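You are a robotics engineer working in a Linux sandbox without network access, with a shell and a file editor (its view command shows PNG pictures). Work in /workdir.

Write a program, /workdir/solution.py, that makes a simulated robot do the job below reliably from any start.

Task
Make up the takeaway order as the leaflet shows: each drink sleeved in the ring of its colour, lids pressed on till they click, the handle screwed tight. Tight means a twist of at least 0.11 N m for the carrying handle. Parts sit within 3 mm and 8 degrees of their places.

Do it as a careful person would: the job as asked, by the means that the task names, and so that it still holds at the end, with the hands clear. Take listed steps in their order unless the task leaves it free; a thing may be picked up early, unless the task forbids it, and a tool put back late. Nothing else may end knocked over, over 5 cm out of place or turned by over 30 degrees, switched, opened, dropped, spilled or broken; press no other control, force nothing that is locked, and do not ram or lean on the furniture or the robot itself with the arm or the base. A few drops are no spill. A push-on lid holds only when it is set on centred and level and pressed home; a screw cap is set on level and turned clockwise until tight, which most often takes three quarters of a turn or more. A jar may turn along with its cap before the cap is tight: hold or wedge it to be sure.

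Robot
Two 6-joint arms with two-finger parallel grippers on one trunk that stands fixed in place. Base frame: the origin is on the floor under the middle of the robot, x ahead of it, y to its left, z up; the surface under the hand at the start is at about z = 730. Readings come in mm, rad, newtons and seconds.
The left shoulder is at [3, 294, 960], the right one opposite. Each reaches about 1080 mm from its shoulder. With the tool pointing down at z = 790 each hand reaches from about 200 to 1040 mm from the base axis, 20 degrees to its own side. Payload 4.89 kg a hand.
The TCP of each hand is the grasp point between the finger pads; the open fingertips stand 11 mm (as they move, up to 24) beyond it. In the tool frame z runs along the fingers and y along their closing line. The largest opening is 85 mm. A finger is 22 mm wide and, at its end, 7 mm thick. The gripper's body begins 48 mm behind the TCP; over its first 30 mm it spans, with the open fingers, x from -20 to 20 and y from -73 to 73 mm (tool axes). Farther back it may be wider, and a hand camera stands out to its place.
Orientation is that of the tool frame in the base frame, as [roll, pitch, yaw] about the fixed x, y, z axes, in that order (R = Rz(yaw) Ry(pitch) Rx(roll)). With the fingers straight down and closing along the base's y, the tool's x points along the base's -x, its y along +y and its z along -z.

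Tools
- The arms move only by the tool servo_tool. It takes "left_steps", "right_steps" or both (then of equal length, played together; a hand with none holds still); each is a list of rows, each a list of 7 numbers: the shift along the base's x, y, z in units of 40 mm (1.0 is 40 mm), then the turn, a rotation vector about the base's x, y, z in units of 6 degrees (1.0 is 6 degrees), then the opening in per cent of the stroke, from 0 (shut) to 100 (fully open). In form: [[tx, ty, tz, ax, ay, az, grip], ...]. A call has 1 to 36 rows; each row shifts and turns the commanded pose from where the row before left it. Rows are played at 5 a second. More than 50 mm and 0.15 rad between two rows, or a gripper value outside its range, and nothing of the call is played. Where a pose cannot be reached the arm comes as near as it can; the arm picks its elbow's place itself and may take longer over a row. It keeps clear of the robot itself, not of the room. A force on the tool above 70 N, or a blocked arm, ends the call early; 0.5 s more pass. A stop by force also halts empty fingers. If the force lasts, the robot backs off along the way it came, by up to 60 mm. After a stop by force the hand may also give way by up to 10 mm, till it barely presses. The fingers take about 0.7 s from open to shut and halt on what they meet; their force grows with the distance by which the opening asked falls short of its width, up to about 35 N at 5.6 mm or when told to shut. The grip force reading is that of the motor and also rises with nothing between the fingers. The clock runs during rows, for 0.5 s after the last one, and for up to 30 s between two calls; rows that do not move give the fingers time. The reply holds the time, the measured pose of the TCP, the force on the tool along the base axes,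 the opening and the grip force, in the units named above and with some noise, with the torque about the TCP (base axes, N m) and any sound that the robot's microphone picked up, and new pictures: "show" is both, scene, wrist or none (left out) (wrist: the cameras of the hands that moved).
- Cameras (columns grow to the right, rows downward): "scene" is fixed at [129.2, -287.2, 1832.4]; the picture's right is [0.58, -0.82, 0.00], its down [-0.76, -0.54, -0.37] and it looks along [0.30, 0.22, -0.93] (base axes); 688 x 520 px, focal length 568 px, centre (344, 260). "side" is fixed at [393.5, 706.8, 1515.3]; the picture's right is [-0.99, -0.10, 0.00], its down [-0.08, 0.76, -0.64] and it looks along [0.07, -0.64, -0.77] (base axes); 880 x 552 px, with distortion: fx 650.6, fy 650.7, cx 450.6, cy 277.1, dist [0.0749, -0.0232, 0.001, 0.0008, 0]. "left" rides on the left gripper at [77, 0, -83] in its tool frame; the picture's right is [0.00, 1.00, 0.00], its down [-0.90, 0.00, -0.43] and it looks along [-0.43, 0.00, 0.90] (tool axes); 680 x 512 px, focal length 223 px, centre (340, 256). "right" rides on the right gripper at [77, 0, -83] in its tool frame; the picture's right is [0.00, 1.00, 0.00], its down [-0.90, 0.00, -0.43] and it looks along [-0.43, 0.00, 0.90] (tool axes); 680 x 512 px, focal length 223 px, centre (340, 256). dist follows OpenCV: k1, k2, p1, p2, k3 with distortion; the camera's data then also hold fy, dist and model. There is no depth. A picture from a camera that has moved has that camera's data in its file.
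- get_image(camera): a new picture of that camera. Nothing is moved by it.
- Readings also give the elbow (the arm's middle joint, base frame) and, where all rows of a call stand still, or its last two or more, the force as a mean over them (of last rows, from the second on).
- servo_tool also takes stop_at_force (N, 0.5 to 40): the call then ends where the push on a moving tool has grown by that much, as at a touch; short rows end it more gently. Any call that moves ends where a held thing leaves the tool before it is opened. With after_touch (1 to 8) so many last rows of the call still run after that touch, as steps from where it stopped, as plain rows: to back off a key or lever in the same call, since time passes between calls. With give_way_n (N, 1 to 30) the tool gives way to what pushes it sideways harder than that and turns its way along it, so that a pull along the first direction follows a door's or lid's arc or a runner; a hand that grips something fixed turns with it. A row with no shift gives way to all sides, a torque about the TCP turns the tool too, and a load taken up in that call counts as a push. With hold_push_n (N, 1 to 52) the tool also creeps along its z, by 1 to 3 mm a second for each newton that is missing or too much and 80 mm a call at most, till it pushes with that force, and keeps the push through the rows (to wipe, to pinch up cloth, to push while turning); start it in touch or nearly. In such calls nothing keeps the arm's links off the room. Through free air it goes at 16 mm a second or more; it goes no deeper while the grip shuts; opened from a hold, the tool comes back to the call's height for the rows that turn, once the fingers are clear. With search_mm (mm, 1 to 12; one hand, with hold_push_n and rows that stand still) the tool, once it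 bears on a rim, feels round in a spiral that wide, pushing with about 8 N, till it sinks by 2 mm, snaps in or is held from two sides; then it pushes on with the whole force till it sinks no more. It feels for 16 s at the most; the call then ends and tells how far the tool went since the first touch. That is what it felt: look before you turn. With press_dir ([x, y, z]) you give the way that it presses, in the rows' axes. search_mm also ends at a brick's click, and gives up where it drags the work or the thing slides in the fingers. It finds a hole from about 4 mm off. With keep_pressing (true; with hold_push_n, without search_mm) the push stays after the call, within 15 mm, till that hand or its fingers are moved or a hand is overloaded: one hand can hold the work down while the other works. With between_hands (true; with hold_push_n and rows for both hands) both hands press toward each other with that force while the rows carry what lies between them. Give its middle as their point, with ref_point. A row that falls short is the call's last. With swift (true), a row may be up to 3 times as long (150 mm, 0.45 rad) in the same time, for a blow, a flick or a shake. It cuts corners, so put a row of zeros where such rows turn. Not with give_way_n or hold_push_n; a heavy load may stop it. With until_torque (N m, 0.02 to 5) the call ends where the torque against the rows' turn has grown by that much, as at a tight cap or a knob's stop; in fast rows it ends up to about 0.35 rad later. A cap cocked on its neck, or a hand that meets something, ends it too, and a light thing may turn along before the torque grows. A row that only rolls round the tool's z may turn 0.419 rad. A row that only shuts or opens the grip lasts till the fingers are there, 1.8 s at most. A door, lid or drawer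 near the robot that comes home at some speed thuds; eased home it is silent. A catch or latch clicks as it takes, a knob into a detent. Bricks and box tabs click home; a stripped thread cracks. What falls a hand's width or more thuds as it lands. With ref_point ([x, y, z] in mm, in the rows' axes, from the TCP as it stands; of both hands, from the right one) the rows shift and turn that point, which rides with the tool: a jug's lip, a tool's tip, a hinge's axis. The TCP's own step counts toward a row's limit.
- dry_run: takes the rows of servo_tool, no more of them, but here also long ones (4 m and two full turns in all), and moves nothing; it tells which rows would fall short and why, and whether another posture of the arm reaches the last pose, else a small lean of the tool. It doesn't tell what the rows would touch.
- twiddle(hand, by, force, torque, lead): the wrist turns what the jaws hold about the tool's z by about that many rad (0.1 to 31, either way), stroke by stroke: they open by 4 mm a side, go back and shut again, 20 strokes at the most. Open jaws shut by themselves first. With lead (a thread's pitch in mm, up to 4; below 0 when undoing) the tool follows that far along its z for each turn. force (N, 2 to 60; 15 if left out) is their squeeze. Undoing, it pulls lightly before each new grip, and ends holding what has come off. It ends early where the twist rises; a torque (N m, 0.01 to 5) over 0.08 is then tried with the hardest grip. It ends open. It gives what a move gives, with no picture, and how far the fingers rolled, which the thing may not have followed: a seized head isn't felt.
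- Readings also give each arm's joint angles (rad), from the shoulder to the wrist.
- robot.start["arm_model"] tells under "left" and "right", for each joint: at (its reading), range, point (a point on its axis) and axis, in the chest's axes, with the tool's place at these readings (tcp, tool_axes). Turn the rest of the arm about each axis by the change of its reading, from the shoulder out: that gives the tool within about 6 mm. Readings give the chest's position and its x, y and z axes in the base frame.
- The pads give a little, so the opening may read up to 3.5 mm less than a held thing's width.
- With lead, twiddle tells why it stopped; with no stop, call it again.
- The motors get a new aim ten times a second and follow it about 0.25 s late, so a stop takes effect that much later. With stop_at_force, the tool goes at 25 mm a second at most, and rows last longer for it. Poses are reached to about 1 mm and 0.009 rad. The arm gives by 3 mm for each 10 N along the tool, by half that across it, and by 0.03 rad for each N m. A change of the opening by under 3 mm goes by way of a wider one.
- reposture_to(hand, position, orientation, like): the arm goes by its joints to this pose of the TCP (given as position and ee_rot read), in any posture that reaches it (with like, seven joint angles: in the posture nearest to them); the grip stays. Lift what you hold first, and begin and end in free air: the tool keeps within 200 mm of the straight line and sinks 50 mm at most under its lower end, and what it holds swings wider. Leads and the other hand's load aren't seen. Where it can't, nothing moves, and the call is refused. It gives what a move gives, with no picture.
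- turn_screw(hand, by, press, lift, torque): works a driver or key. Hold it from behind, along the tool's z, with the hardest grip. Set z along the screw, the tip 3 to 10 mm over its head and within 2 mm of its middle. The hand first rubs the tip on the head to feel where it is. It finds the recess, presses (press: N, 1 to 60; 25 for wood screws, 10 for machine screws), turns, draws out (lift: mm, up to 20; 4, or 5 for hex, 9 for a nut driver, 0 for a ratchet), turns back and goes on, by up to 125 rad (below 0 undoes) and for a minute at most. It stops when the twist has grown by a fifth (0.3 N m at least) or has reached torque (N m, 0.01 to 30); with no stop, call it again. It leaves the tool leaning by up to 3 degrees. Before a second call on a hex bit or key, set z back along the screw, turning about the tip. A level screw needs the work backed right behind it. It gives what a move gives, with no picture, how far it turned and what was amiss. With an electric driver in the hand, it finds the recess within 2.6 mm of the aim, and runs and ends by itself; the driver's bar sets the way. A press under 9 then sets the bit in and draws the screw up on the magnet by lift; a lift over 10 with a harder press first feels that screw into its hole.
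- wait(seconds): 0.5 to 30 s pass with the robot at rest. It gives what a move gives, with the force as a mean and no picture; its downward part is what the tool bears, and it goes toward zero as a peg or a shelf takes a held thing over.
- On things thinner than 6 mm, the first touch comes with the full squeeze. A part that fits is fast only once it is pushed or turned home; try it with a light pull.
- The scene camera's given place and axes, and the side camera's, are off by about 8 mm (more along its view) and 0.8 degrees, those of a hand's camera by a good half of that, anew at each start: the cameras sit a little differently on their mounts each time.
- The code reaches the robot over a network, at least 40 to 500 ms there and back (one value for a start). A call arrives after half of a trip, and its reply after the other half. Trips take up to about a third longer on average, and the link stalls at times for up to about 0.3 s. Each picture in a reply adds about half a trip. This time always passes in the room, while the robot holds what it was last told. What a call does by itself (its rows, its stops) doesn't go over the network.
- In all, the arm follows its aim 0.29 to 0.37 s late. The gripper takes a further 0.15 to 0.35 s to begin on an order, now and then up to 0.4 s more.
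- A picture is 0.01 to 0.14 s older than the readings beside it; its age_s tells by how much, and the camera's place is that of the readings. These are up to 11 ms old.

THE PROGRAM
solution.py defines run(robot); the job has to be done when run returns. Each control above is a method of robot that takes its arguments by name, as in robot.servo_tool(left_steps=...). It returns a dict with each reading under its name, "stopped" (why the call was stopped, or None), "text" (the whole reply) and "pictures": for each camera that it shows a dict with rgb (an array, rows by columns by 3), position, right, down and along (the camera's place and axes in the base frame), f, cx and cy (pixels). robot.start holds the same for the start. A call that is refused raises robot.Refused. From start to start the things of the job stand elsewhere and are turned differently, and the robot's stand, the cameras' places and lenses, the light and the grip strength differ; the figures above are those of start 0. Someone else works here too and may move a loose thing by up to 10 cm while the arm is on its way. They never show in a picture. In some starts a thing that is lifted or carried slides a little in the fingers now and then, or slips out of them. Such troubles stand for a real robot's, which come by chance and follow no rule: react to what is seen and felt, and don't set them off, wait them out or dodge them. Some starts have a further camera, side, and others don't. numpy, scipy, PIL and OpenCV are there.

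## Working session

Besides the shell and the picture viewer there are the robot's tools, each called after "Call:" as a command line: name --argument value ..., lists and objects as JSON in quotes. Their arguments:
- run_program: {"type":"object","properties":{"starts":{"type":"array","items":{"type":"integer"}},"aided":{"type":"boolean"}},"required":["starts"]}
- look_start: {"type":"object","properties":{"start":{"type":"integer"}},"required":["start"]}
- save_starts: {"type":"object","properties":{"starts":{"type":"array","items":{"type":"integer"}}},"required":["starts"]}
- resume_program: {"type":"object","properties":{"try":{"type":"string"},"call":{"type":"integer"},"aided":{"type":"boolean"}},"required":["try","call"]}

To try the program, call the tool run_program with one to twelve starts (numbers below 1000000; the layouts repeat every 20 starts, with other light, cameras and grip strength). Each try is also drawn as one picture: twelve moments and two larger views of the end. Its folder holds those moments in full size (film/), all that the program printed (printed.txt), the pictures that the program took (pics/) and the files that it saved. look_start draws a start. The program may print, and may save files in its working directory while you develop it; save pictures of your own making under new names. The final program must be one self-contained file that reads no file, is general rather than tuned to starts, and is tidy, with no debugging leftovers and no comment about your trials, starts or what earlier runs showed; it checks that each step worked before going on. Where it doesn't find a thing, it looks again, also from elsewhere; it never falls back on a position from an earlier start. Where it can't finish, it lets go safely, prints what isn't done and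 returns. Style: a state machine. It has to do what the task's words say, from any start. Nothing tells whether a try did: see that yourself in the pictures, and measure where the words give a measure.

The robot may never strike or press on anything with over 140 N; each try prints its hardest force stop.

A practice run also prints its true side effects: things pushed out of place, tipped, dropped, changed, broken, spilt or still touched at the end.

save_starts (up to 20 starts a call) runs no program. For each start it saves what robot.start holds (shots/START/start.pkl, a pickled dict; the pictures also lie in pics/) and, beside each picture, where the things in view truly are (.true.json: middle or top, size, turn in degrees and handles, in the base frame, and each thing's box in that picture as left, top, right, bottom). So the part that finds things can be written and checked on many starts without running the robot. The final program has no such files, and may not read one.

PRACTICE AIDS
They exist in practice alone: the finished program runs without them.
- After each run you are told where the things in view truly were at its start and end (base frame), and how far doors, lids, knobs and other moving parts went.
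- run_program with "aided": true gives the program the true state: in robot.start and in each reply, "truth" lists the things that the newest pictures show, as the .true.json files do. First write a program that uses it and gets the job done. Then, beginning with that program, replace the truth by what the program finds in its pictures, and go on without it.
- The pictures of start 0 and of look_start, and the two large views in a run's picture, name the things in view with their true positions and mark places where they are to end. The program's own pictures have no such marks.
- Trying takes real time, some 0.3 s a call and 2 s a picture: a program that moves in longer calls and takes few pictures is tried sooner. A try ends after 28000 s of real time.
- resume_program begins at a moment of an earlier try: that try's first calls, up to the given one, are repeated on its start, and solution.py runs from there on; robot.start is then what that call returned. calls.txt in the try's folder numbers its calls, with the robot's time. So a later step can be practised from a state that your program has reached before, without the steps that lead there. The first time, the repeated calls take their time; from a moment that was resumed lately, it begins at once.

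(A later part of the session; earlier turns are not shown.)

Call:
run_program --starts '[125,140,141,142,143,144,145,146,147,148,149,150]'

```text
start 125: the program ran to its end; ended at 1171 s after 497 calls; force stops 0; side effects: none; picture: runs/027_start125/film.png
truly, at the start (base frame, mm): cup carrier middle [595.0, 80.0, 742.0], turned -90.0 degrees; cup sleeve middle [576.0, 393.0, 747.0], turned 82.0 degrees; espresso cup middle [842.0, -179.0, 763.0], turned -135.0 degrees; cream pot middle [474.0, 571.0, 742.0], turned -104.0 degrees; cup sleeve middle [554.0, -150.0, 747.0], turned -161.0 degrees; decaf cup middle [457.0, 379.0, 763.0], turned -161.0 degrees; cream pot middle [465.0, -406.0, 742.0], turned 102.0 degrees; cup sleeve middle [441.0, 244.0, 747.0], turned -18.0 degrees; macchiato cup middle [694.0, 467.0, 763.0], turned 159.0 degrees; cream pot middle [675.0, 552.0, 742.0], turned 173.0 degrees; cup sleeve middle [698.0, -256.0, 747.0], turned -4.0 degrees; mocha cup middle [532.0, -232.0, 763.0], turned 178.0 degrees; cream pot middle [575.0, -433.0, 742.0], turned 64.0 degrees; wrapped biscuit middle [412.0, 115.0, 761.0], turned -86.0 degrees; wrapped biscuit middle [418.0, 36.0, 761.0], turned -86.0 degrees; sip lid middle [667.0, 300.0, 738.0], turned -122.0 degrees
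truly, at the end (base frame, mm): cup carrier middle [595.0, 80.0, 742.0], turned -90.0 degrees; cup sleeve middle [643.0, 133.0, 762.0], turned -40.0 degrees; espresso cup middle [643.0, 133.0, 770.0], turned -89.0 degrees; cream pot middle [563.0, 202.0, 749.0], turned -95.0 degrees; cup sleeve middle [547.0, 28.0, 762.0], turned -140.0 degrees; decaf cup middle [643.0, 27.0, 770.0], turned 102.0 degrees; cream pot middle [563.0, -41.0, 749.0], turned -82.0 degrees; cup sleeve middle [547.0, 131.0, 762.0], turned 41.0 degrees; macchiato cup middle [547.0, 131.0, 770.0], turned -125.0 degrees; cream pot middle [628.0, 202.0, 749.0], turned -15.0 degrees; cup sleeve middle [643.0, 27.0, 762.0], turned -99.0 degrees; mocha cup middle [547.0, 28.0, 770.0], turned -98.0 degrees; cream pot middle [626.0, -42.0, 749.0], turned 128.0 degrees; wrapped biscuit middle [526.0, 80.0, 763.0], turned -90.0 degrees; wrapped biscuit middle [666.0, 81.0, 763.0], turned -90.0 degrees; sip lid middle [643.0, 133.0, 807.0], turned -141.0 degrees
In take: the fingers missed the pot
In carry: stopped in row 11 (right hand): the held thing left the tool; the commanded pose is now the measured
The order is made up.

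start 140: the program ran to its end; ended at 1815 s after 790 calls; force stops 0; side effects: none; picture: runs/027_start140/film.png
truly, at the start (base frame, mm): cup carrier middle [606.0, -57.0, 742.0], turned -93.0 degrees; cup sleeve middle [764.0, 326.0, 747.0], turned 90.0 degrees; espresso cup middle [598.0, -525.0, 763.0], turned 108.0 degrees; cream pot middle [621.0, 363.0, 742.0], turned 157.0 degrees; cup sleeve middle [388.0, -316.0, 747.0], turned -133.0 degrees; decaf cup middle [686.0, 146.0, 763.0], turned -83.0 degrees; cream pot middle [462.0, -426.0, 742.0], turned -41.0 degrees; cup sleeve middle [486.0, 197.0, 747.0], turned -146.0 degrees; macchiato cup middle [398.0, 266.0, 763.0], turned 96.0 degrees; cream pot middle [402.0, 31.0, 742.0], turned -18.0 degrees; cup sleeve middle [567.0, -381.0, 747.0], turned 162.0 degrees; mocha cup middle [647.0, -270.0, 763.0], turned -147.0 degrees; cream pot middle [421.0, -216.0, 742.0], turned 157.0 degrees; wrapped biscuit middle [425.0, -62.0, 761.0], turned -96.0 degrees; wrapped biscuit middle [417.0, -141.0, 761.0], turned -96.0 degrees; sip lid middle [464.0, 357.0, 738.0], turned -153.0 degrees
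truly, at the end (base frame, mm): cup carrier middle [605.0, -57.0, 742.0], turned -93.0 degrees; cup sleeve middle [656.0, -8.0, 762.0], turned 168.0 degrees; espresso cup middle [655.0, -9.0, 770.0], turned -143.0 degrees; cream pot middle [645.0, 63.0, 749.0], turned 169.0 degrees; cup sleeve middle [554.0, -106.0, 762.0], turned -39.0 degrees; decaf cup middle [649.0, -112.0, 770.0], turned 177.0 degrees; cream pot middle [630.0, -181.0, 749.0], turned -46.0 degrees; cup sleeve middle [560.0, -3.0, 762.0], turned 132.0 degrees; macchiato cup middle [560.0, -3.0, 770.0], turned 6.0 degrees; cream pot middle [580.0, 67.0, 749.0], turned -97.0 degrees; cup sleeve middle [649.0, -112.0, 762.0], turned -121.0 degrees; mocha cup middle [554.0, -107.0, 770.0], turned 150.0 degrees; cream pot middle [566.0, -177.0, 749.0], turned -142.0 degrees; wrapped biscuit middle [674.0, -62.0, 763.0], turned -94.0 degrees; wrapped biscuit middle [536.0, -53.0, 763.0], turned -94.0 degrees; sip lid middle [560.0, -3.0, 807.0], turned 169.0 degrees
In align: stopped in row 4 (right hand): the held thing left the tool; the commanded pose is now the measured 
A fallen biscuit was picked up and put on the table.
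In stand_up: stopped in row 12 (right hand): the held thing left the tool; the commanded pose is now the measu
A fallen biscuit was picked up and put on the table.
In align: stopped in row 4 (right hand): the held thing left the tool; the commanded pose is now the measured 
A fallen biscuit was picked up and put on the table.
A fallen biscuit was picked up and put on the table.
In carry: stopped in row 9 (right hand): the held thing left the tool; the commanded pose is now the measured 
The order is made up.

start 141: the program ran to its end; ended at 1162 s after 574 calls; force stops 0; side effects: none; picture: runs/027_start141/film.png
truly, at the start (base frame, mm): cup carrier middle [660.0, 25.0, 742.0], turned -91.0 degrees; cup sleeve middle [823.0, 504.0, 747.0], turned 78.0 degrees; espresso cup middle [625.0, -318.0, 763.0], turned 134.0 degrees; cream pot middle [649.0, 254.0, 742.0], turned -163.0 degrees; cup sleeve middle [554.0, -197.0, 747.0], turned 42.0 degrees; decaf cup middle [763.0, 288.0, 763.0], turned 11.0 degrees; cream pot middle [747.0, -173.0, 742.0], turned -18.0 degrees; cup sleeve middle [636.0, 398.0, 747.0], turned -29.0 degrees; macchiato cup middle [562.0, 237.0, 763.0], turned -148.0 degrees; cream pot middle [555.0, 382.0, 742.0], turned 105.0 degrees; cup sleeve middle [794.0, -282.0, 747.0], turned -102.0 degrees; mocha cup middle [457.0, -113.0, 763.0], turned -134.0 degrees; cream pot middle [444.0, -244.0, 742.0], turned -57.0 degrees; wrapped biscuit middle [505.0, 117.0, 761.0], turned -118.0 degrees; wrapped biscuit middle [468.0, 46.0, 761.0], turned -118.0 degrees; sip lid middle [461.0, 278.0, 738.0], turned 68.0 degrees
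truly, at the end (base frame, mm): cup carrier middle [659.0, 28.0, 742.0], turned -92.0 degrees; cup sleeve middle [709.0, 78.0, 762.0], turned -39.0 degrees; espresso cup middle [710.0, 78.0, 770.0], turned -141.0 degrees; cream pot middle [695.0, 148.0, 749.0], turned 112.0 degrees; cup sleeve middle [610.0, -22.0, 762.0], turned 132.0 degrees; decaf cup middle [706.0, -26.0, 770.0], turned -78.0 degrees; cream pot middle [688.0, -94.0, 749.0], turned 59.0 degrees; cup sleeve middle [613.0, 81.0, 762.0], turned -135.0 degrees; macchiato cup middle [613.0, 82.0, 770.0], turned -51.0 degrees; cream pot middle [631.0, 152.0, 749.0], turned 84.0 degrees; cup sleeve middle [706.0, -25.0, 762.0], turned -17.0 degrees; mocha cup middle [610.0, -22.0, 770.0], turned -67.0 degrees; cream pot middle [623.0, -93.0, 749.0], turned -136.0 degrees; wrapped biscuit middle [729.0, 26.0, 763.0], turned -92.0 degrees; wrapped biscuit middle [590.0, 30.0, 763.0], turned -92.0 degrees; sip lid middle [613.0, 82.0, 807.0], turned 50.0 degrees
In take: the fingers missed the pot
In carry: stopped in row 17 (left hand): the held thing left the tool; the commanded pose is now the measured 
A fallen lid was picked up and put on the table.
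The order is made up.

start 142: the program ran to its end; ended at 1094 s after 462 calls; force stops 0; side effects: none; picture: runs/027_start142/film.png
truly, at the start (base frame, mm): cup carrier middle [744.0, 69.0, 742.0], turned -88.0 degrees; cup sleeve middle [614.0, 570.0, 747.0], turned -108.0 degrees; espresso cup middle [836.0, -236.0, 763.0], turned 86.0 degrees; cream pot middle [809.0, 550.0, 742.0], turned 162.0 degrees; cup sleeve middle [631.0, -264.0, 747.0], turned 71.0 degrees; decaf cup middle [734.0, 310.0, 763.0], turned -88.0 degrees; cream pot middle [536.0, -35.0, 742.0], turned -18.0 degrees; cup sleeve middle [557.0, 229.0, 747.0], turned -31.0 degrees; macchiato cup middle [869.0, 380.0, 763.0], turned 60.0 degrees; cream pot middle [1014.0, 460.0, 742.0], turned -118.0 degrees; cup sleeve middle [716.0, -243.0, 747.0], turned -96.0 degrees; mocha cup middle [800.0, -148.0, 763.0], turned -91.0 degrees; cream pot middle [537.0, -106.0, 742.0], turned 167.0 degrees; wrapped biscuit middle [546.0, 128.0, 761.0], turned -96.0 degrees; wrapped biscuit middle [538.0, 49.0, 761.0], turned -96.0 degrees; sip lid middle [528.0, 355.0, 738.0], turned -58.0 degrees
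truly, at the end (base frame, mm): cup carrier middle [743.0, 68.0, 742.0], turned -88.0 degrees; cup sleeve middle [789.0, 121.0, 762.0], turned 137.0 degrees; espresso cup middle [790.0, 121.0, 770.0], turned 49.0 degrees; cream pot middle [706.0, 188.0, 749.0], turned -142.0 degrees; cup sleeve middle [698.0, 14.0, 762.0], turned 163.0 degrees; decaf cup middle [794.0, 19.0, 770.0], turned -154.0 degrees; cream pot middle [717.0, -55.0, 749.0], turned 4.0 degrees; cup sleeve middle [694.0, 118.0, 762.0], turned -115.0 degrees; macchiato cup middle [693.0, 118.0, 770.0], turned 148.0 degrees; cream pot middle [771.0, 191.0, 749.0], turned 89.0 degrees; cup sleeve middle [794.0, 18.0, 762.0], turned -9.0 degrees; mocha cup middle [698.0, 13.0, 770.0], turned -142.0 degrees; cream pot middle [781.0, -52.0, 749.0], turned -165.0 degrees; wrapped biscuit middle [813.0, 72.0, 763.0], turned -88.0 degrees; wrapped biscuit middle [673.0, 65.0, 763.0], turned -88.0 degrees; sip lid middle [693.0, 118.0, 807.0], turned -81.0 degrees
The order is made up.

start 143: the program ran to its end; ended at 1095 s after 512 calls; force stops 0; side effects: none; picture: runs/027_start143/film.png
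truly, at the start (base frame, mm): cup carrier middle [556.0, 33.0, 742.0], turned -93.0 degrees; cup sleeve middle [449.0, 253.0, 747.0], turned 143.0 degrees; espresso cup middle [643.0, -326.0, 763.0], turned -89.0 degrees; cream pot middle [345.0, 305.0, 742.0], turned -171.0 degrees; cup sleeve middle [732.0, -331.0, 747.0], turned -53.0 degrees; decaf cup middle [611.0, 326.0, 763.0], turned -14.0 degrees; cream pot middle [580.0, -437.0, 742.0], turned -159.0 degrees; cup sleeve middle [367.0, 466.0, 747.0], turned -25.0 degrees; macchiato cup middle [516.0, 381.0, 763.0], turned 102.0 degrees; cream pot middle [570.0, 241.0, 742.0], turned 108.0 degrees; cup sleeve middle [484.0, -320.0, 747.0], turned 82.0 degrees; mocha cup middle [621.0, -202.0, 763.0], turned -71.0 degrees; cream pot middle [456.0, -398.0, 742.0], turned -70.0 degrees; wrapped biscuit middle [377.0, 50.0, 761.0], turned -106.0 degrees; wrapped biscuit middle [354.0, -27.0, 761.0], turned -106.0 degrees; sip lid middle [764.0, 368.0, 738.0], turned 167.0 degrees
truly, at the end (base frame, mm): cup carrier middle [556.0, 34.0, 742.0], turned -93.0 degrees; cup sleeve middle [511.0, 88.0, 762.0], turned 44.0 degrees; espresso cup middle [607.0, 84.0, 770.0], turned 1.0 degrees; cream pot middle [530.0, 158.0, 749.0], turned -135.0 degrees; cup sleeve middle [601.0, -21.0, 762.0], turned -154.0 degrees; decaf cup middle [601.0, -21.0, 770.0], turned -106.0 degrees; cream pot middle [582.0, -90.0, 749.0], turned -133.0 degrees; cup sleeve middle [607.0, 83.0, 762.0], turned -150.0 degrees; macchiato cup middle [511.0, 89.0, 770.0], turned 42.0 degrees; cream pot middle [595.0, 154.0, 749.0], turned -16.0 degrees; cup sleeve middle [505.0, -15.0, 762.0], turned 176.0 degrees; mocha cup middle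 [505.0, -15.0, 770.0], turned -140.0 degrees; cream pot middle [517.0, -86.0, 749.0], turned -41.0 degrees; wrapped biscuit middle [487.0, 38.0, 763.0], turned -93.0 degrees; wrapped biscuit middle [626.0, 30.0, 763.0], turned -93.0 degrees; sip lid middle [607.0, 84.0, 807.0], turned 165.0 degrees
In align: the biscuit has slipped out
In carry: stopped in row 10 (left hand): the held thing left the tool; the commanded pose is now the measured 
In carry: stopped in row 17 (left hand): the held thing left the tool; the commanded pose is now the measured 
The order is made up.

start 144: the program ran to its end; ended at 893 s after 436 calls; force stops 0; side effects: none; picture: runs/027_start144/film.png
truly, at the start (base frame, mm): cup carrier middle [635.0, 10.0, 742.0], turned -87.0 degrees; cup sleeve middle [660.0, 328.0, 747.0], turned 114.0 degrees; espresso cup middle [706.0, -519.0, 763.0], turned 157.0 degrees; cream pot middle [756.0, 429.0, 742.0], turned -145.0 degrees; cup sleeve middle [447.0, -388.0, 747.0], turned 25.0 degrees; decaf cup middle [743.0, 239.0, 763.0], turned 77.0 degrees; cream pot middle [542.0, -388.0, 742.0], turned 167.0 degrees; cup sleeve middle [500.0, 269.0, 747.0], turned -94.0 degrees; macchiato cup middle [450.0, 474.0, 763.0], turned -83.0 degrees; cream pot middle [575.0, 220.0, 742.0], turned 92.0 degrees; cup sleeve middle [720.0, -338.0, 747.0], turned -147.0 degrees; mocha cup middle [624.0, -291.0, 763.0], turned -69.0 degrees; cream pot middle [739.0, -257.0, 742.0], turned 70.0 degrees; wrapped biscuit middle [421.0, 95.0, 761.0], turned -59.0 degrees; wrapped biscuit middle [462.0, 26.0, 761.0], turned -59.0 degrees; sip lid middle [422.0, 350.0, 738.0], turned 4.0 degrees
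truly, at the end (base frame, mm): cup carrier middle [635.0, 10.0, 742.0], turned -87.0 degrees; cup sleeve middle [681.0, 64.0, 762.0], turned 37.0 degrees; espresso cup middle [681.0, 64.0, 770.0], turned -113.0 degrees; cream pot middle [661.0, 133.0, 749.0], turned 165.0 degrees; cup sleeve middle [590.0, -45.0, 762.0], turned 135.0 degrees; decaf cup middle [687.0, -40.0, 770.0], turned -1.0 degrees; cream pot middle [609.0, -113.0, 749.0], turned 126.0 degrees; cup sleeve middle [584.0, 59.0, 762.0], turned 180.0 degrees; macchiato cup middle [584.0, 59.0, 770.0], turned 162.0 degrees; cream pot middle [597.0, 129.0, 749.0], turned 3.0 degrees; cup sleeve middle [686.0, -40.0, 762.0], turned 128.0 degrees; mocha cup middle [590.0, -44.0, 770.0], turned 25.0 degrees; cream pot middle [674.0, -110.0, 749.0], turned 88.0 degrees; wrapped biscuit middle [705.0, 14.0, 763.0], turned -87.0 degrees; wrapped biscuit middle [566.0, 5.0, 763.0], turned -87.0 degrees; sip lid middle [681.0, 64.0, 807.0], turned 9.0 degrees
The order is made up.

start 145: the program ran to its end; ended at 1108 s after 493 calls; force stops 0; side effects: none; picture: runs/027_start145/film.png
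truly, at the start (base frame, mm): cup carrier middle [595.0, 80.0, 742.0], turned -90.0 degrees; cup sleeve middle [576.0, 393.0, 747.0], turned 82.0 degrees; espresso cup middle [842.0, -179.0, 763.0], turned -135.0 degrees; cream pot middle [474.0, 571.0, 742.0], turned -104.0 degrees; cup sleeve middle [554.0, -150.0, 747.0], turned -161.0 degrees; decaf cup middle [457.0, 379.0, 763.0], turned -161.0 degrees; cream pot middle [465.0, -406.0, 742.0], turned 102.0 degrees; cup sleeve middle [441.0, 244.0, 747.0], turned -18.0 degrees; macchiato cup middle [694.0, 467.0, 763.0], turned 159.0 degrees; cream pot middle [675.0, 552.0, 742.0], turned 173.0 degrees; cup sleeve middle [698.0, -256.0, 747.0], turned -4.0 degrees; mocha cup middle [532.0, -232.0, 763.0], turned 178.0 degrees; cream pot middle [575.0, -433.0, 742.0], turned 64.0 degrees; wrapped biscuit middle [412.0, 115.0, 761.0], turned -86.0 degrees; wrapped biscuit middle [418.0, 36.0, 761.0], turned -86.0 degrees; sip lid middle [667.0, 300.0, 738.0], turned -122.0 degrees
truly, at the end (base frame, mm): cup carrier middle [597.0, 80.0, 742.0], turned -90.0 degrees; cup sleeve middle [644.0, 132.0, 762.0], turned -49.0 degrees; espresso cup middle [644.0, 132.0, 770.0], turned -79.0 degrees; cream pot middle [565.0, 202.0, 749.0], turned -92.0 degrees; cup sleeve middle [548.0, 28.0, 762.0], turned -141.0 degrees; decaf cup middle [644.0, 27.0, 770.0], turned 119.0 degrees; cream pot middle [563.0, -42.0, 749.0], turned -155.0 degrees; cup sleeve middle [549.0, 132.0, 762.0], turned -139.0 degrees; macchiato cup middle [549.0, 133.0, 770.0], turned -124.0 degrees; cream pot middle [629.0, 201.0, 749.0], turned -15.0 degrees; cup sleeve middle [645.0, 27.0, 762.0], turned 89.0 degrees; mocha cup middle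 [548.0, 28.0, 770.0], turned 77.0 degrees; cream pot middle [628.0, -43.0, 749.0], turned 128.0 degrees; wrapped biscuit middle [526.0, 80.0, 763.0], turned -90.0 degrees; wrapped biscuit middle [667.0, 79.0, 763.0], turned -90.0 degrees; sip lid middle [644.0, 132.0, 807.0], turned -139.0 degrees
In take: stopped in row 3 (right hand): the held thing left the tool; the commanded pose is now the measured o
The order is made up.

start 146: the program ran to its end; ended at 941 s after 467 calls; force stops 0; side effects: none; picture: runs/027_start146/film.png
truly, at the start (base frame, mm): cup carrier middle [633.0, -17.0, 742.0], turned -90.0 degrees; cup sleeve middle [524.0, 440.0, 747.0], turned 172.0 degrees; espresso cup middle [668.0, -353.0, 763.0], turned 45.0 degrees; cream pot middle [769.0, 444.0, 742.0], turned 94.0 degrees; cup sleeve middle [543.0, -269.0, 747.0], turned 120.0 degrees; decaf cup middle [836.0, 284.0, 763.0], turned 117.0 degrees; cream pot middle [612.0, -449.0, 742.0], turned 44.0 degrees; cup sleeve middle [448.0, 210.0, 747.0], turned 90.0 degrees; macchiato cup middle [558.0, 185.0, 763.0], turned 5.0 degrees; cream pot middle [667.0, 262.0, 742.0], turned -164.0 degrees; cup sleeve middle [863.0, -300.0, 747.0], turned 68.0 degrees; mocha cup middle [725.0, -238.0, 763.0], turned -111.0 degrees; cream pot middle [776.0, -65.0, 742.0], turned 149.0 degrees; wrapped biscuit middle [468.0, -41.0, 761.0], turned -98.0 degrees; wrapped biscuit middle [457.0, -120.0, 761.0], turned -98.0 degrees; sip lid middle [461.0, 102.0, 738.0], turned 141.0 degrees
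truly, at the end (base frame, mm): cup carrier middle [635.0, -19.0, 742.0], turned -90.0 degrees; cup sleeve middle [683.0, 33.0, 762.0], turned 62.0 degrees; espresso cup middle [683.0, 33.0, 770.0], turned 118.0 degrees; cream pot middle [666.0, 102.0, 749.0], turned 40.0 degrees; cup sleeve middle [587.0, -71.0, 762.0], turned -151.0 degrees; decaf cup middle [684.0, -71.0, 770.0], turned 44.0 degrees; cream pot middle [604.0, -141.0, 749.0], turned -19.0 degrees; cup sleeve middle [587.0, 32.0, 762.0], turned 37.0 degrees; macchiato cup middle [587.0, 32.0, 770.0], turned -74.0 degrees; cream pot middle [602.0, 102.0, 749.0], turned 106.0 degrees; cup sleeve middle [683.0, -71.0, 762.0], turned 123.0 degrees; mocha cup middle [587.0, -71.0, 770.0], turned -28.0 degrees; cream pot middle [667.0, -142.0, 749.0], turned -130.0 degrees; wrapped biscuit middle [564.0, -19.0, 763.0], turned -89.0 degrees; wrapped biscuit middle [704.0, -20.0, 763.0], turned -89.0 degrees; sip lid middle [587.0, 32.0, 807.0], turned 140.0 degrees
The order is made up.

start 147: the program ran to its end; ended at 1045 s after 500 calls; force stops 0; side effects: none; picture: runs/027_start147/film.png
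truly, at the start (base frame, mm): cup carrier middle [712.0, -47.0, 742.0], turned -100.0 degrees; cup sleeve middle [834.0, 253.0, 747.0], turned -72.0 degrees; espresso cup middle [709.0, -605.0, 763.0], turned -131.0 degrees; cream pot middle [521.0, 146.0, 742.0], turned 174.0 degrees; cup sleeve middle [875.0, -317.0, 747.0], turned 168.0 degrees; decaf cup middle [730.0, 255.0, 763.0], turned -83.0 degrees; cream pot middle [618.0, -584.0, 742.0], turned -161.0 degrees; cup sleeve middle [767.0, 373.0, 747.0], turned -105.0 degrees; macchiato cup middle [631.0, 301.0, 763.0], turned 21.0 degrees; cream pot middle [586.0, 381.0, 742.0], turned 6.0 degrees; cup sleeve middle [891.0, -458.0, 747.0], turned 113.0 degrees; mocha cup middle [735.0, -513.0, 763.0], turned -168.0 degrees; cream pot middle [769.0, -369.0, 742.0], turned 25.0 degrees; wrapped biscuit middle [490.0, -66.0, 761.0], turned -88.0 degrees; wrapped biscuit middle [493.0, -146.0, 761.0], turned -88.0 degrees; sip lid middle [506.0, 69.0, 738.0], turned -169.0 degrees
truly, at the end (base frame, mm): cup carrier middle [711.0, -48.0, 742.0], turned -100.0 degrees; cup sleeve middle [767.0, -6.0, 762.0], turned -166.0 degrees; espresso cup middle [768.0, -6.0, 770.0], turned -29.0 degrees; cream pot middle [701.0, 78.0, 749.0], turned -16.0 degrees; cup sleeve middle [750.0, -108.0, 762.0], turned -135.0 degrees; decaf cup middle [750.0, -108.0, 770.0], turned -172.0 degrees; cream pot middle [659.0, -162.0, 749.0], turned 175.0 degrees; cup sleeve middle [673.0, 11.0, 762.0], turned 119.0 degrees; macchiato cup middle [674.0, 12.0, 770.0], turned 101.0 degrees; cream pot middle [764.0, 67.0, 749.0], turned -135.0 degrees; cup sleeve middle [655.0, -91.0, 762.0], turned -152.0 degrees; mocha cup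 middle [655.0, -92.0, 770.0], turned 169.0 degrees; cream pot middle [722.0, -173.0, 749.0], turned 66.0 degrees; wrapped biscuit middle [642.0, -36.0, 763.0], turned -100.0 degrees; wrapped biscuit middle [781.0, -60.0, 763.0], turned -100.0 degrees; sip lid middle [674.0, 12.0, 807.0], turned -168.0 degrees
In verify: the biscuit does not sit in its place
In take: stopped in row 3 (right hand): the held thing left the tool; the commanded pose is now the measured o
The order is made up.

start 148: the program ran to its end; ended at 996 s after 456 calls; force stops 0; side effects: none; picture: runs/027_start148/film.png
truly, at the start (base frame, mm): cup carrier middle [574.0, 38.0, 742.0], turned -88.0 degrees; cup sleeve middle [617.0, 440.0, 747.0], turned -31.0 degrees; espresso cup middle [611.0, -309.0, 763.0], turned -54.0 degrees; cream pot middle [516.0, 424.0, 742.0], turned 111.0 degrees; cup sleeve middle [340.0, -110.0, 747.0], turned 131.0 degrees; decaf cup middle [352.0, 145.0, 763.0], turned -79.0 degrees; cream pot middle [463.0, -405.0, 742.0], turned 168.0 degrees; cup sleeve middle [657.0, 340.0, 747.0], turned -36.0 degrees; macchiato cup middle [510.0, 507.0, 763.0], turned 144.0 degrees; cream pot middle [356.0, 286.0, 742.0], turned -62.0 degrees; cup sleeve middle [499.0, -297.0, 747.0], turned 19.0 degrees; mocha cup middle [636.0, -192.0, 763.0], turned 91.0 degrees; cream pot middle [753.0, -277.0, 742.0], turned 157.0 degrees; wrapped biscuit middle [392.0, 64.0, 761.0], turned -81.0 degrees; wrapped biscuit middle [405.0, -15.0, 761.0], turned -81.0 degrees; sip lid middle [482.0, 245.0, 738.0], turned -82.0 degrees
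truly, at the end (base frame, mm): cup carrier middle [592.0, 62.0, 742.0], turned -88.0 degrees; cup sleeve middle [543.0, 112.0, 762.0], turned -131.0 degrees; espresso cup middle [639.0, 116.0, 770.0], turned 37.0 degrees; cream pot middle [620.0, 184.0, 749.0], turned 4.0 degrees; cup sleeve middle [546.0, 9.0, 762.0], turned 92.0 degrees; decaf cup middle [642.0, 12.0, 770.0], turned -114.0 degrees; cream pot middle [564.0, -62.0, 749.0], turned 99.0 degrees; cup sleeve middle [638.0, 116.0, 762.0], turned -97.0 degrees; macchiato cup middle [543.0, 112.0, 770.0], turned -148.0 degrees; cream pot middle [556.0, 183.0, 749.0], turned 16.0 degrees; cup sleeve middle [642.0, 12.0, 762.0], turned 112.0 degrees; mocha cup middle [547.0, 9.0, 770.0], turned -29.0 degrees; cream pot middle [629.0, -59.0, 749.0], turned -168.0 degrees; wrapped biscuit middle [523.0, 59.0, 763.0], turned -88.0 degrees; wrapped biscuit middle [663.0, 65.0, 763.0], turned -88.0 degrees; sip lid middle [543.0, 112.0, 807.0], turned -95.0 degrees
In calibrate: the left camera's pictures of the carrier disagree
The order is made up.

start 149: the program ran to its end; ended at 1020 s after 505 calls; force stops 0; side effects: none; picture: runs/027_start149/film.png
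truly, at the start (base frame, mm): cup carrier middle [695.0, 30.0, 742.0], turned -90.0 degrees; cup sleeve middle [621.0, 284.0, 747.0], turned -13.0 degrees; espresso cup middle [769.0, -453.0, 763.0], turned 145.0 degrees; cream pot middle [648.0, 502.0, 742.0], turned -5.0 degrees; cup sleeve middle [817.0, -174.0, 747.0], turned -63.0 degrees; decaf cup middle [775.0, 312.0, 763.0], turned 148.0 degrees; cream pot middle [483.0, -193.0, 742.0], turned -10.0 degrees; cup sleeve middle [749.0, 455.0, 747.0], turned -122.0 degrees; macchiato cup middle [993.0, 327.0, 763.0], turned -102.0 degrees; cream pot middle [700.0, 222.0, 742.0], turned -12.0 degrees; cup sleeve middle [523.0, -92.0, 747.0], turned -45.0 degrees; mocha cup middle [667.0, -426.0, 763.0], turned 169.0 degrees; cream pot middle [607.0, -218.0, 742.0], turned 78.0 degrees; wrapped biscuit middle [490.0, 87.0, 761.0], turned -89.0 degrees; wrapped biscuit middle [491.0, 7.0, 761.0], turned -89.0 degrees; sip lid middle [527.0, 212.0, 738.0], turned 166.0 degrees
truly, at the end (base frame, mm): cup carrier middle [693.0, 31.0, 742.0], turned -90.0 degrees; cup sleeve middle [644.0, 83.0, 762.0], turned -104.0 degrees; espresso cup middle [740.0, 82.0, 770.0], turned -113.0 degrees; cream pot middle [660.0, 152.0, 749.0], turned 29.0 degrees; cup sleeve middle [741.0, -21.0, 762.0], turned 18.0 degrees; decaf cup middle [740.0, -21.0, 770.0], turned 64.0 degrees; cream pot middle [662.0, -91.0, 749.0], turned -87.0 degrees; cup sleeve middle [740.0, 83.0, 762.0], turned 133.0 degrees; macchiato cup middle [644.0, 83.0, 770.0], turned -11.0 degrees; cream pot middle [724.0, 152.0, 749.0], turned -93.0 degrees; cup sleeve middle [646.0, -22.0, 762.0], turned 27.0 degrees; mocha cup middle [646.0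, -21.0, 770.0], turned 91.0 degrees; cream pot middle [725.0, -91.0, 749.0], turned 122.0 degrees; wrapped biscuit middle [763.0, 31.0, 763.0], turned -89.0 degrees; wrapped biscuit middle [623.0, 30.0, 763.0], turned -90.0 degrees; sip lid middle [644.0, 83.0, 807.0], turned 156.0 degrees
In approach: the pot is not where it was
The order is made up.

start 150: the program ran to its end; ended at 1180 s after 479 calls; force stops 0; side effects: none; picture: runs/027_start150/film.png
truly, at the start (base frame, mm): cup carrier middle [672.0, 21.0, 742.0], turned -89.0 degrees; cup sleeve middle [686.0, 222.0, 747.0], turned 80.0 degrees; espresso cup middle [730.0, -327.0, 763.0], turned 126.0 degrees; cream pot middle [552.0, 431.0, 742.0], turned 78.0 degrees; cup sleeve middle [896.0, -372.0, 747.0], turned -47.0 degrees; decaf cup middle [781.0, 246.0, 763.0], turned -104.0 degrees; cream pot middle [514.0, -190.0, 742.0], turned 124.0 degrees; cup sleeve middle [786.0, 478.0, 747.0], turned -144.0 degrees; macchiato cup middle [515.0, 288.0, 763.0], turned 46.0 degrees; cream pot middle [952.0, 278.0, 742.0], turned -110.0 degrees; cup sleeve middle [685.0, -189.0, 747.0], turned 123.0 degrees; mocha cup middle [828.0, -5.0, 763.0], turned -84.0 degrees; cream pot middle [625.0, -322.0, 742.0], turned -25.0 degrees; wrapped biscuit middle [520.0, 19.0, 761.0], turned -84.0 degrees; wrapped biscuit middle [528.0, -60.0, 761.0], turned -84.0 degrees; sip lid middle [657.0, 318.0, 738.0], turned -118.0 degrees
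truly, at the end (base frame, mm): cup carrier middle [673.0, 21.0, 742.0], turned -89.0 degrees; cup sleeve middle [624.0, 72.0, 762.0], turned 13.0 degrees; espresso cup middle [720.0, 75.0, 770.0], turned -138.0 degrees; cream pot middle [639.0, 143.0, 749.0], turned -148.0 degrees; cup sleeve middle [721.0, -30.0, 762.0], turned 49.0 degrees; decaf cup middle [722.0, -30.0, 770.0], turned 175.0 degrees; cream pot middle [643.0, -102.0, 749.0], turned 144.0 degrees; cup sleeve middle [720.0, 75.0, 762.0], turned 114.0 degrees; macchiato cup middle [624.0, 73.0, 770.0], turned 140.0 degrees; cream pot middle [702.0, 143.0, 749.0], turned -67.0 degrees; cup sleeve middle [626.0, -32.0, 762.0], turned 144.0 degrees; mocha cup middle [625.0, -31.0, 770.0], turned 165.0 degrees; cream pot middle [706.0, -100.0, 749.0], turned 34.0 degrees; wrapped biscuit middle [603.0, 21.0, 763.0], turned -89.0 degrees; wrapped biscuit middle [743.0, 23.0, 763.0], turned -88.0 degrees; sip lid middle [720.0, 75.0, 807.0], turned -108.0 degrees
In align: the biscuit has slipped out
In take: the fingers missed the pot
The order is made up.
```

```bash
cd /workdir; ls runs/027_start125 runs/027_start125/film; cat w/show.sh; ls w/*.py | tr '\n' ' '; for s in 125 141 150; do echo == $s; grep -B7 -A8 "missed the pot" runs/027_start$s/out.txt | cut -c1-330; done
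```

```text
runs/027_start125:
calls.txt
film
film.png
log.pkl
out.txt
pics
printed.txt
solution.py

runs/027_start125/film:
00_0s.png
01_36s.png
02_83s.png
03_151s.png
04_210s.png
05_291s.png
06_373s.png
07_530s.png
08_734s.png
09_903s.png
10_1055s.png
11_1171s.png
# show.sh run [n]
grep -E 'PRINT|fallen [a-z]+ 5|rescue|retrieve done|stand_up done|Error|Traceback' /workdir/runs/$1/out.txt | sed 's/  */ /g; s/lead \[[^]]*\]//; s/was picked up and put on the table//; s/PRINT//' | uniq -f2 | cut -c1-150 | head -${2:-40}
w/am.py w/ba.py w/base0.py w/brief.py w/c1.py w/dbg.py w/dev.py w/e1.py w/e2.py w/e3.py w/e4.py w/e5.py w/e6.py w/e7.py w/e8.py w/e9.py w/ed.py w/fall.py w/geo.py w/mkres.py w/mont.py w/old_30_arm.py w/p.py w/prof.py w/res.py w/sheet.py w/solution_019_clean.py w/t1.py w/t10.py w/t11.py w/t12.py w/t13.py w/t14.py w/t15.py w/t16.py w/t17.py w/t18.py w/t19.py w/t2.py w/t20.py w/t21.py w/t22.py w/t23.py w/t24.py w/t25.py w/t26.py w/t27.py w/t28.py w/t29.py w/t3.py w/t30.py w/t31.py w/t32.py w/t33.py w/t4.py w/t5.py w/t6.py w/t7.py w/t8.py w/t9.py w/v1.py w/v2.py w/xlib.py == 125
[118 286]    sight pot [563.4 201.8 737. ] yaw -90.0 tilt 0.0 sup 0.98 d [-0.2 -0.1  7. ] w 42.9
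[118 286]    sight pot [563.7 202.  736.9] yaw -90.0 tilt 0.8 sup 0.99 d [-0.5  0.2  6.9] w 42.9
[118 286] verify done [562.6 202.7 819.1] yaw 46 pitch 0 w 42.9 0.1 
[120 291] ===== right pot [ 465.5 -406.2  730. ] yaw 0.0 tilt 0.0 sup 0.96 -> cream pot in well 1 None
[120 291]    plan yaw -7 pitch -0 room 42.3 reach 530
[122 296]    approach pot [ 465.5 -406.4  730. ] yaw 0.0 tilt 0.0 sup 0.97 d [-0.1 -0.3  0. ] w 53.8
[122 296] approach done [ 466.5 -406.7  830.6] yaw -7 pitch -0 w 53.8 0.0 
[125 302] PRINT In take: the fingers missed the pot
[129 310] recover done [ 380.4 -501.1 1031.1] yaw -0 pitch 0 w 37.2 0.0 
[147 339] survey done [ 399.6 -448.6 1029.2] yaw 25 pitch -0 w 85.1 0.1 
[147 339]    track_carrier carrier [595.6  79.8 730. ] yaw -90.0 tilt 0.0 sup 0.97 d [0.1 0.3 0. ] w 85.1
[147 339]     leaflet [775.6 151.6 730. ] yaw -4.1 tilt 0.0 sup 0.68
[147 339]     cup[694 467]0.93 cup[457 379]0.92 cup[ 842 -179]0.90 cup[ 532 -231]0.87 pot[ 521 -386]0.96 pot[ 575 -433]0.96 sle[441 243]0.84 han[ 644 -135]0.94 sle[576 392]0.82 sle[ 698 -256]0.81 sle[ 554 -149]0.75 lid[436 -71]0.86 lid[ 536 -322]0.83 lid[546 300]0.83 lid[667 299]0.80
[147 339] take_stock done [ 399.6 -448.6 1029.2] yaw 25 pitch -0 w 85.1 0.1 
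[148 350] ===== right pot [ 521.6 -387.   730. ] yaw 0.0 tilt 0.0 sup 0.96 -> cream pot in well 1 None
[148 350]    plan yaw -88 pitch -0 room 22.3 reach 470
== 141
[99 215]    sight pot [694.  146.4 737. ] yaw -90.9 tilt 0.0 sup 0.97 d [ 0.6 -0.4  7. ] w 43.6
[99 215]    sight pot [694.1 146.1 737.6] yaw -90.9 tilt 1.3 sup 0.98 d [ 0.9 -0.3  7.6] w 43.6
[99 215] verify done [694.6 145.6 819.6] yaw -77 pitch -0 w 43.6 0.1 
[99 215] ===== left pot [555.5 382.4 730. ] yaw 0.0 tilt 0.0 sup 0.92 -> cream pot in well 3 None
[99 215]    plan yaw 11 pitch -0 room 44.0 reach 435
[101 220]    approach pot [555.4 382.6 730. ] yaw 0.0 tilt 0.0 sup 0.97 d [-0.1  0.2  0. ] w 54.1
[101 220] approach done [554.  383.7 828.5] yaw 11 pitch 0 w 54.1 0.1 
[105 227] PRINT In take: the fingers missed the pot
[109 234] recover done [ 381.8  499.6 1032.2] yaw -0 pitch 0 w 37.4 0.0 
[127 261] survey done [ 400.1  150.1 1029.1] yaw 25 pitch 0 w 85.1 0.0 
[127 261]    track_carrier carrier [660.5  25.4 730. ] yaw -90.9 tilt 0.0 sup 0.95 d [-0.1 -0.1  0. ] w 85.1
[127 261]     leaflet [849.   60.4 730. ] yaw 5.7 tilt 0.0 sup 0.71
[127 261]     cup[ 625 -317]0.92 cup[562 237]0.89 cup[ 457 -112]0.88 pot[ 444 -244]0.96 pot[ 747 -172]0.92 han[ 638 -225]0.97 cup[764 288]0.76 sle[ 793 -282]0.82 pot[626 313]0.83 sle[ 554 -196]0.77 lid[ 695 -442]0.89 lid[ 439 -371]0.89 sle[635 398]0.73 lid[461 278]0.83 lid[547 515]0.83 sle[823 504]0.67
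[127 261] take_stock done [ 400.1  150.1 1029.1] yaw 25 pitch 0 w 85.1 0.0 
[128 271] ===== left pot [626.9 313.1 730. ] yaw 0.0 tilt 0.0 sup 0.83 -> cream pot in well 3 None
[128 271]    plan yaw 63 pitch -0 room 38.3 reach 353
== 150
[124 318]    sight pot [ 642.4 -101.9  737. ] yaw -89.1 tilt 0.0 sup 0.96 d [0.9 0.3 7. ] w 43.2
[124 318]    sight pot [ 641.9 -101.3  736.9] yaw -89.1 tilt 1.6 sup 0.99 d [ 0.4 -0.2  6.9] w 43.2
[124 318] verify done [ 643.  -102.5  818.6] yaw 102 pitch -0 w 43.2 0.0 
[124 318] ===== right pot [ 624.8 -321.8  730. ] yaw 0.0 tilt 0.0 sup 0.95 -> cream pot in well 2 None
[124 318]    plan yaw -4 pitch -0 room 47.1 reach 357
[126 325]    approach pot [ 624.7 -321.8  730. ] yaw 0.0 tilt 0.0 sup 0.94 d [-0.1 -0.1  0. ] w 54.2
[126 325] approach done [ 624.5 -322.   830.4] yaw -3 pitch 0 w 54.2 0.0 
[128 331] PRINT In take: the fingers missed the pot
[132 339] recover done [ 379.4 -501.1 1029.1] yaw -0 pitch 0 w 37.0 0.1 
[150 371] survey done [ 429.6 -450.  1030. ] yaw -25 pitch -0 w 85.0 0.1 
[150 371]    track_carrier carrier [672.5  21.  730. ] yaw -89.1 tilt 0.0 sup 0.96 d [ 0.3 -0.5  0. ] w 85.0
[150 371]     leaflet [909.3  23.5 730. ] yaw -1.4 tilt 0.0 sup 0.72
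[150 371]     cup[ 730 -326]0.92 cup[515 288]0.86 cup[781 246]0.84 pot[ 630 -387]0.93 cup[828  -4]0.79 han[ 877 -283]0.97 sle[686 222]0.84 sle[ 896 -371]0.83 lid[ 537 -420]0.95 sle[785 478]0.79 sle[ 685 -188]0.78 pot[951 278]0.79 lid[ 522 -275]0.89 lid[656 318]0.88 lid[519 510]0.88
[150 371] take_stock done [ 429.6 -450.  1030. ] yaw -25 pitch -0 w 85.0 0.1 
[151 381] ===== right pot [ 630.6 -387.1  730. ] yaw 0.0 tilt 0.0 sup 0.93 -> cream pot in well 2 None
[151 381]    plan yaw -5 pitch -0 room 44.5 reach 359
```

```bash
cd /workdir/w; cat > end.py <<'EOF'
import sys,glob,cv2,numpy as np,os
ims=[]
for d in sorted(glob.glob('/workdir/runs/%s_*'%sys.argv[1]),key=lambda d:int(d.split('start')[-1])):
    p=sorted(glob.glob(d+'/pics/*.png'),key=lambda f:int(os.path.basename(f).split('_')[0]))
    im=cv2.imread(p[-2])[150:400,200:480];im=cv2.resize(im,None,fx=1.6,fy=1.6,interpolation=cv2.INTER_CUBIC)
    cv2.putText(im,d.split('_')[-1],(4,18),0,.6,(255,255,0),2);ims.append(im)
while len(ims)%4: ims.append(ims[0]*0)
cv2.imwrite('end_%s.png'%sys.argv[1],np.vstack([np.hstack(ims[i:i+4]) for i in range(0,len(ims),4)]))
EOF
ls ../runs/027_start125/pics | tail -4; python3 end.py 027; for d in ../runs/027_*; do echo $d snaps $(grep -c "heard snap" $d/out.txt) other: $(grep heard $d/out.txt | grep -v snap | sed 's/.*heard//' | sort | uniq -c | tr '\n' ' ') torque: $(grep "stop.*torque" $d/out.txt | tail -1 | sed 's/.*\] \[\(.*\)\] .*/\1/'); done
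```

```text
546_left.json
546_left.png
548_left.json
548_left.png
../runs/027_start125 snaps 4 other: 1 thud torque: 0.04, -0.01, -0.21
../runs/027_start140 snaps 4 other: 3 thud torque: -0.03, -0.02, -0.05
../runs/027_start141 snaps 4 other: 1 thud torque: -0.02, -0.02, -0.06
../runs/027_start142 snaps 4 other: torque: 0.0, 0.01, 0.02
../runs/027_start143 snaps 4 other: 2 thud torque: 0.02, -0.02, -0.02
../runs/027_start144 snaps 4 other: torque: -0.02, 0.0, -0.08
../runs/027_start145 snaps 4 other: torque: -0.01, -0.01, -0.2
../runs/027_start146 snaps 4 other: torque: 0.01, 0.01, -0.13
../runs/027_start147 snaps 4 other: torque: 0.01, 0.02, -0.06
../runs/027_start148 snaps 4 other: torque: 0.0, 0.0, -0.17
../runs/027_start149 snaps 4 other: torque: 0.0, -0.03, -0.09
../runs/027_start150 snaps 4 other: torque: 0.0, -0.01, -0.19
```

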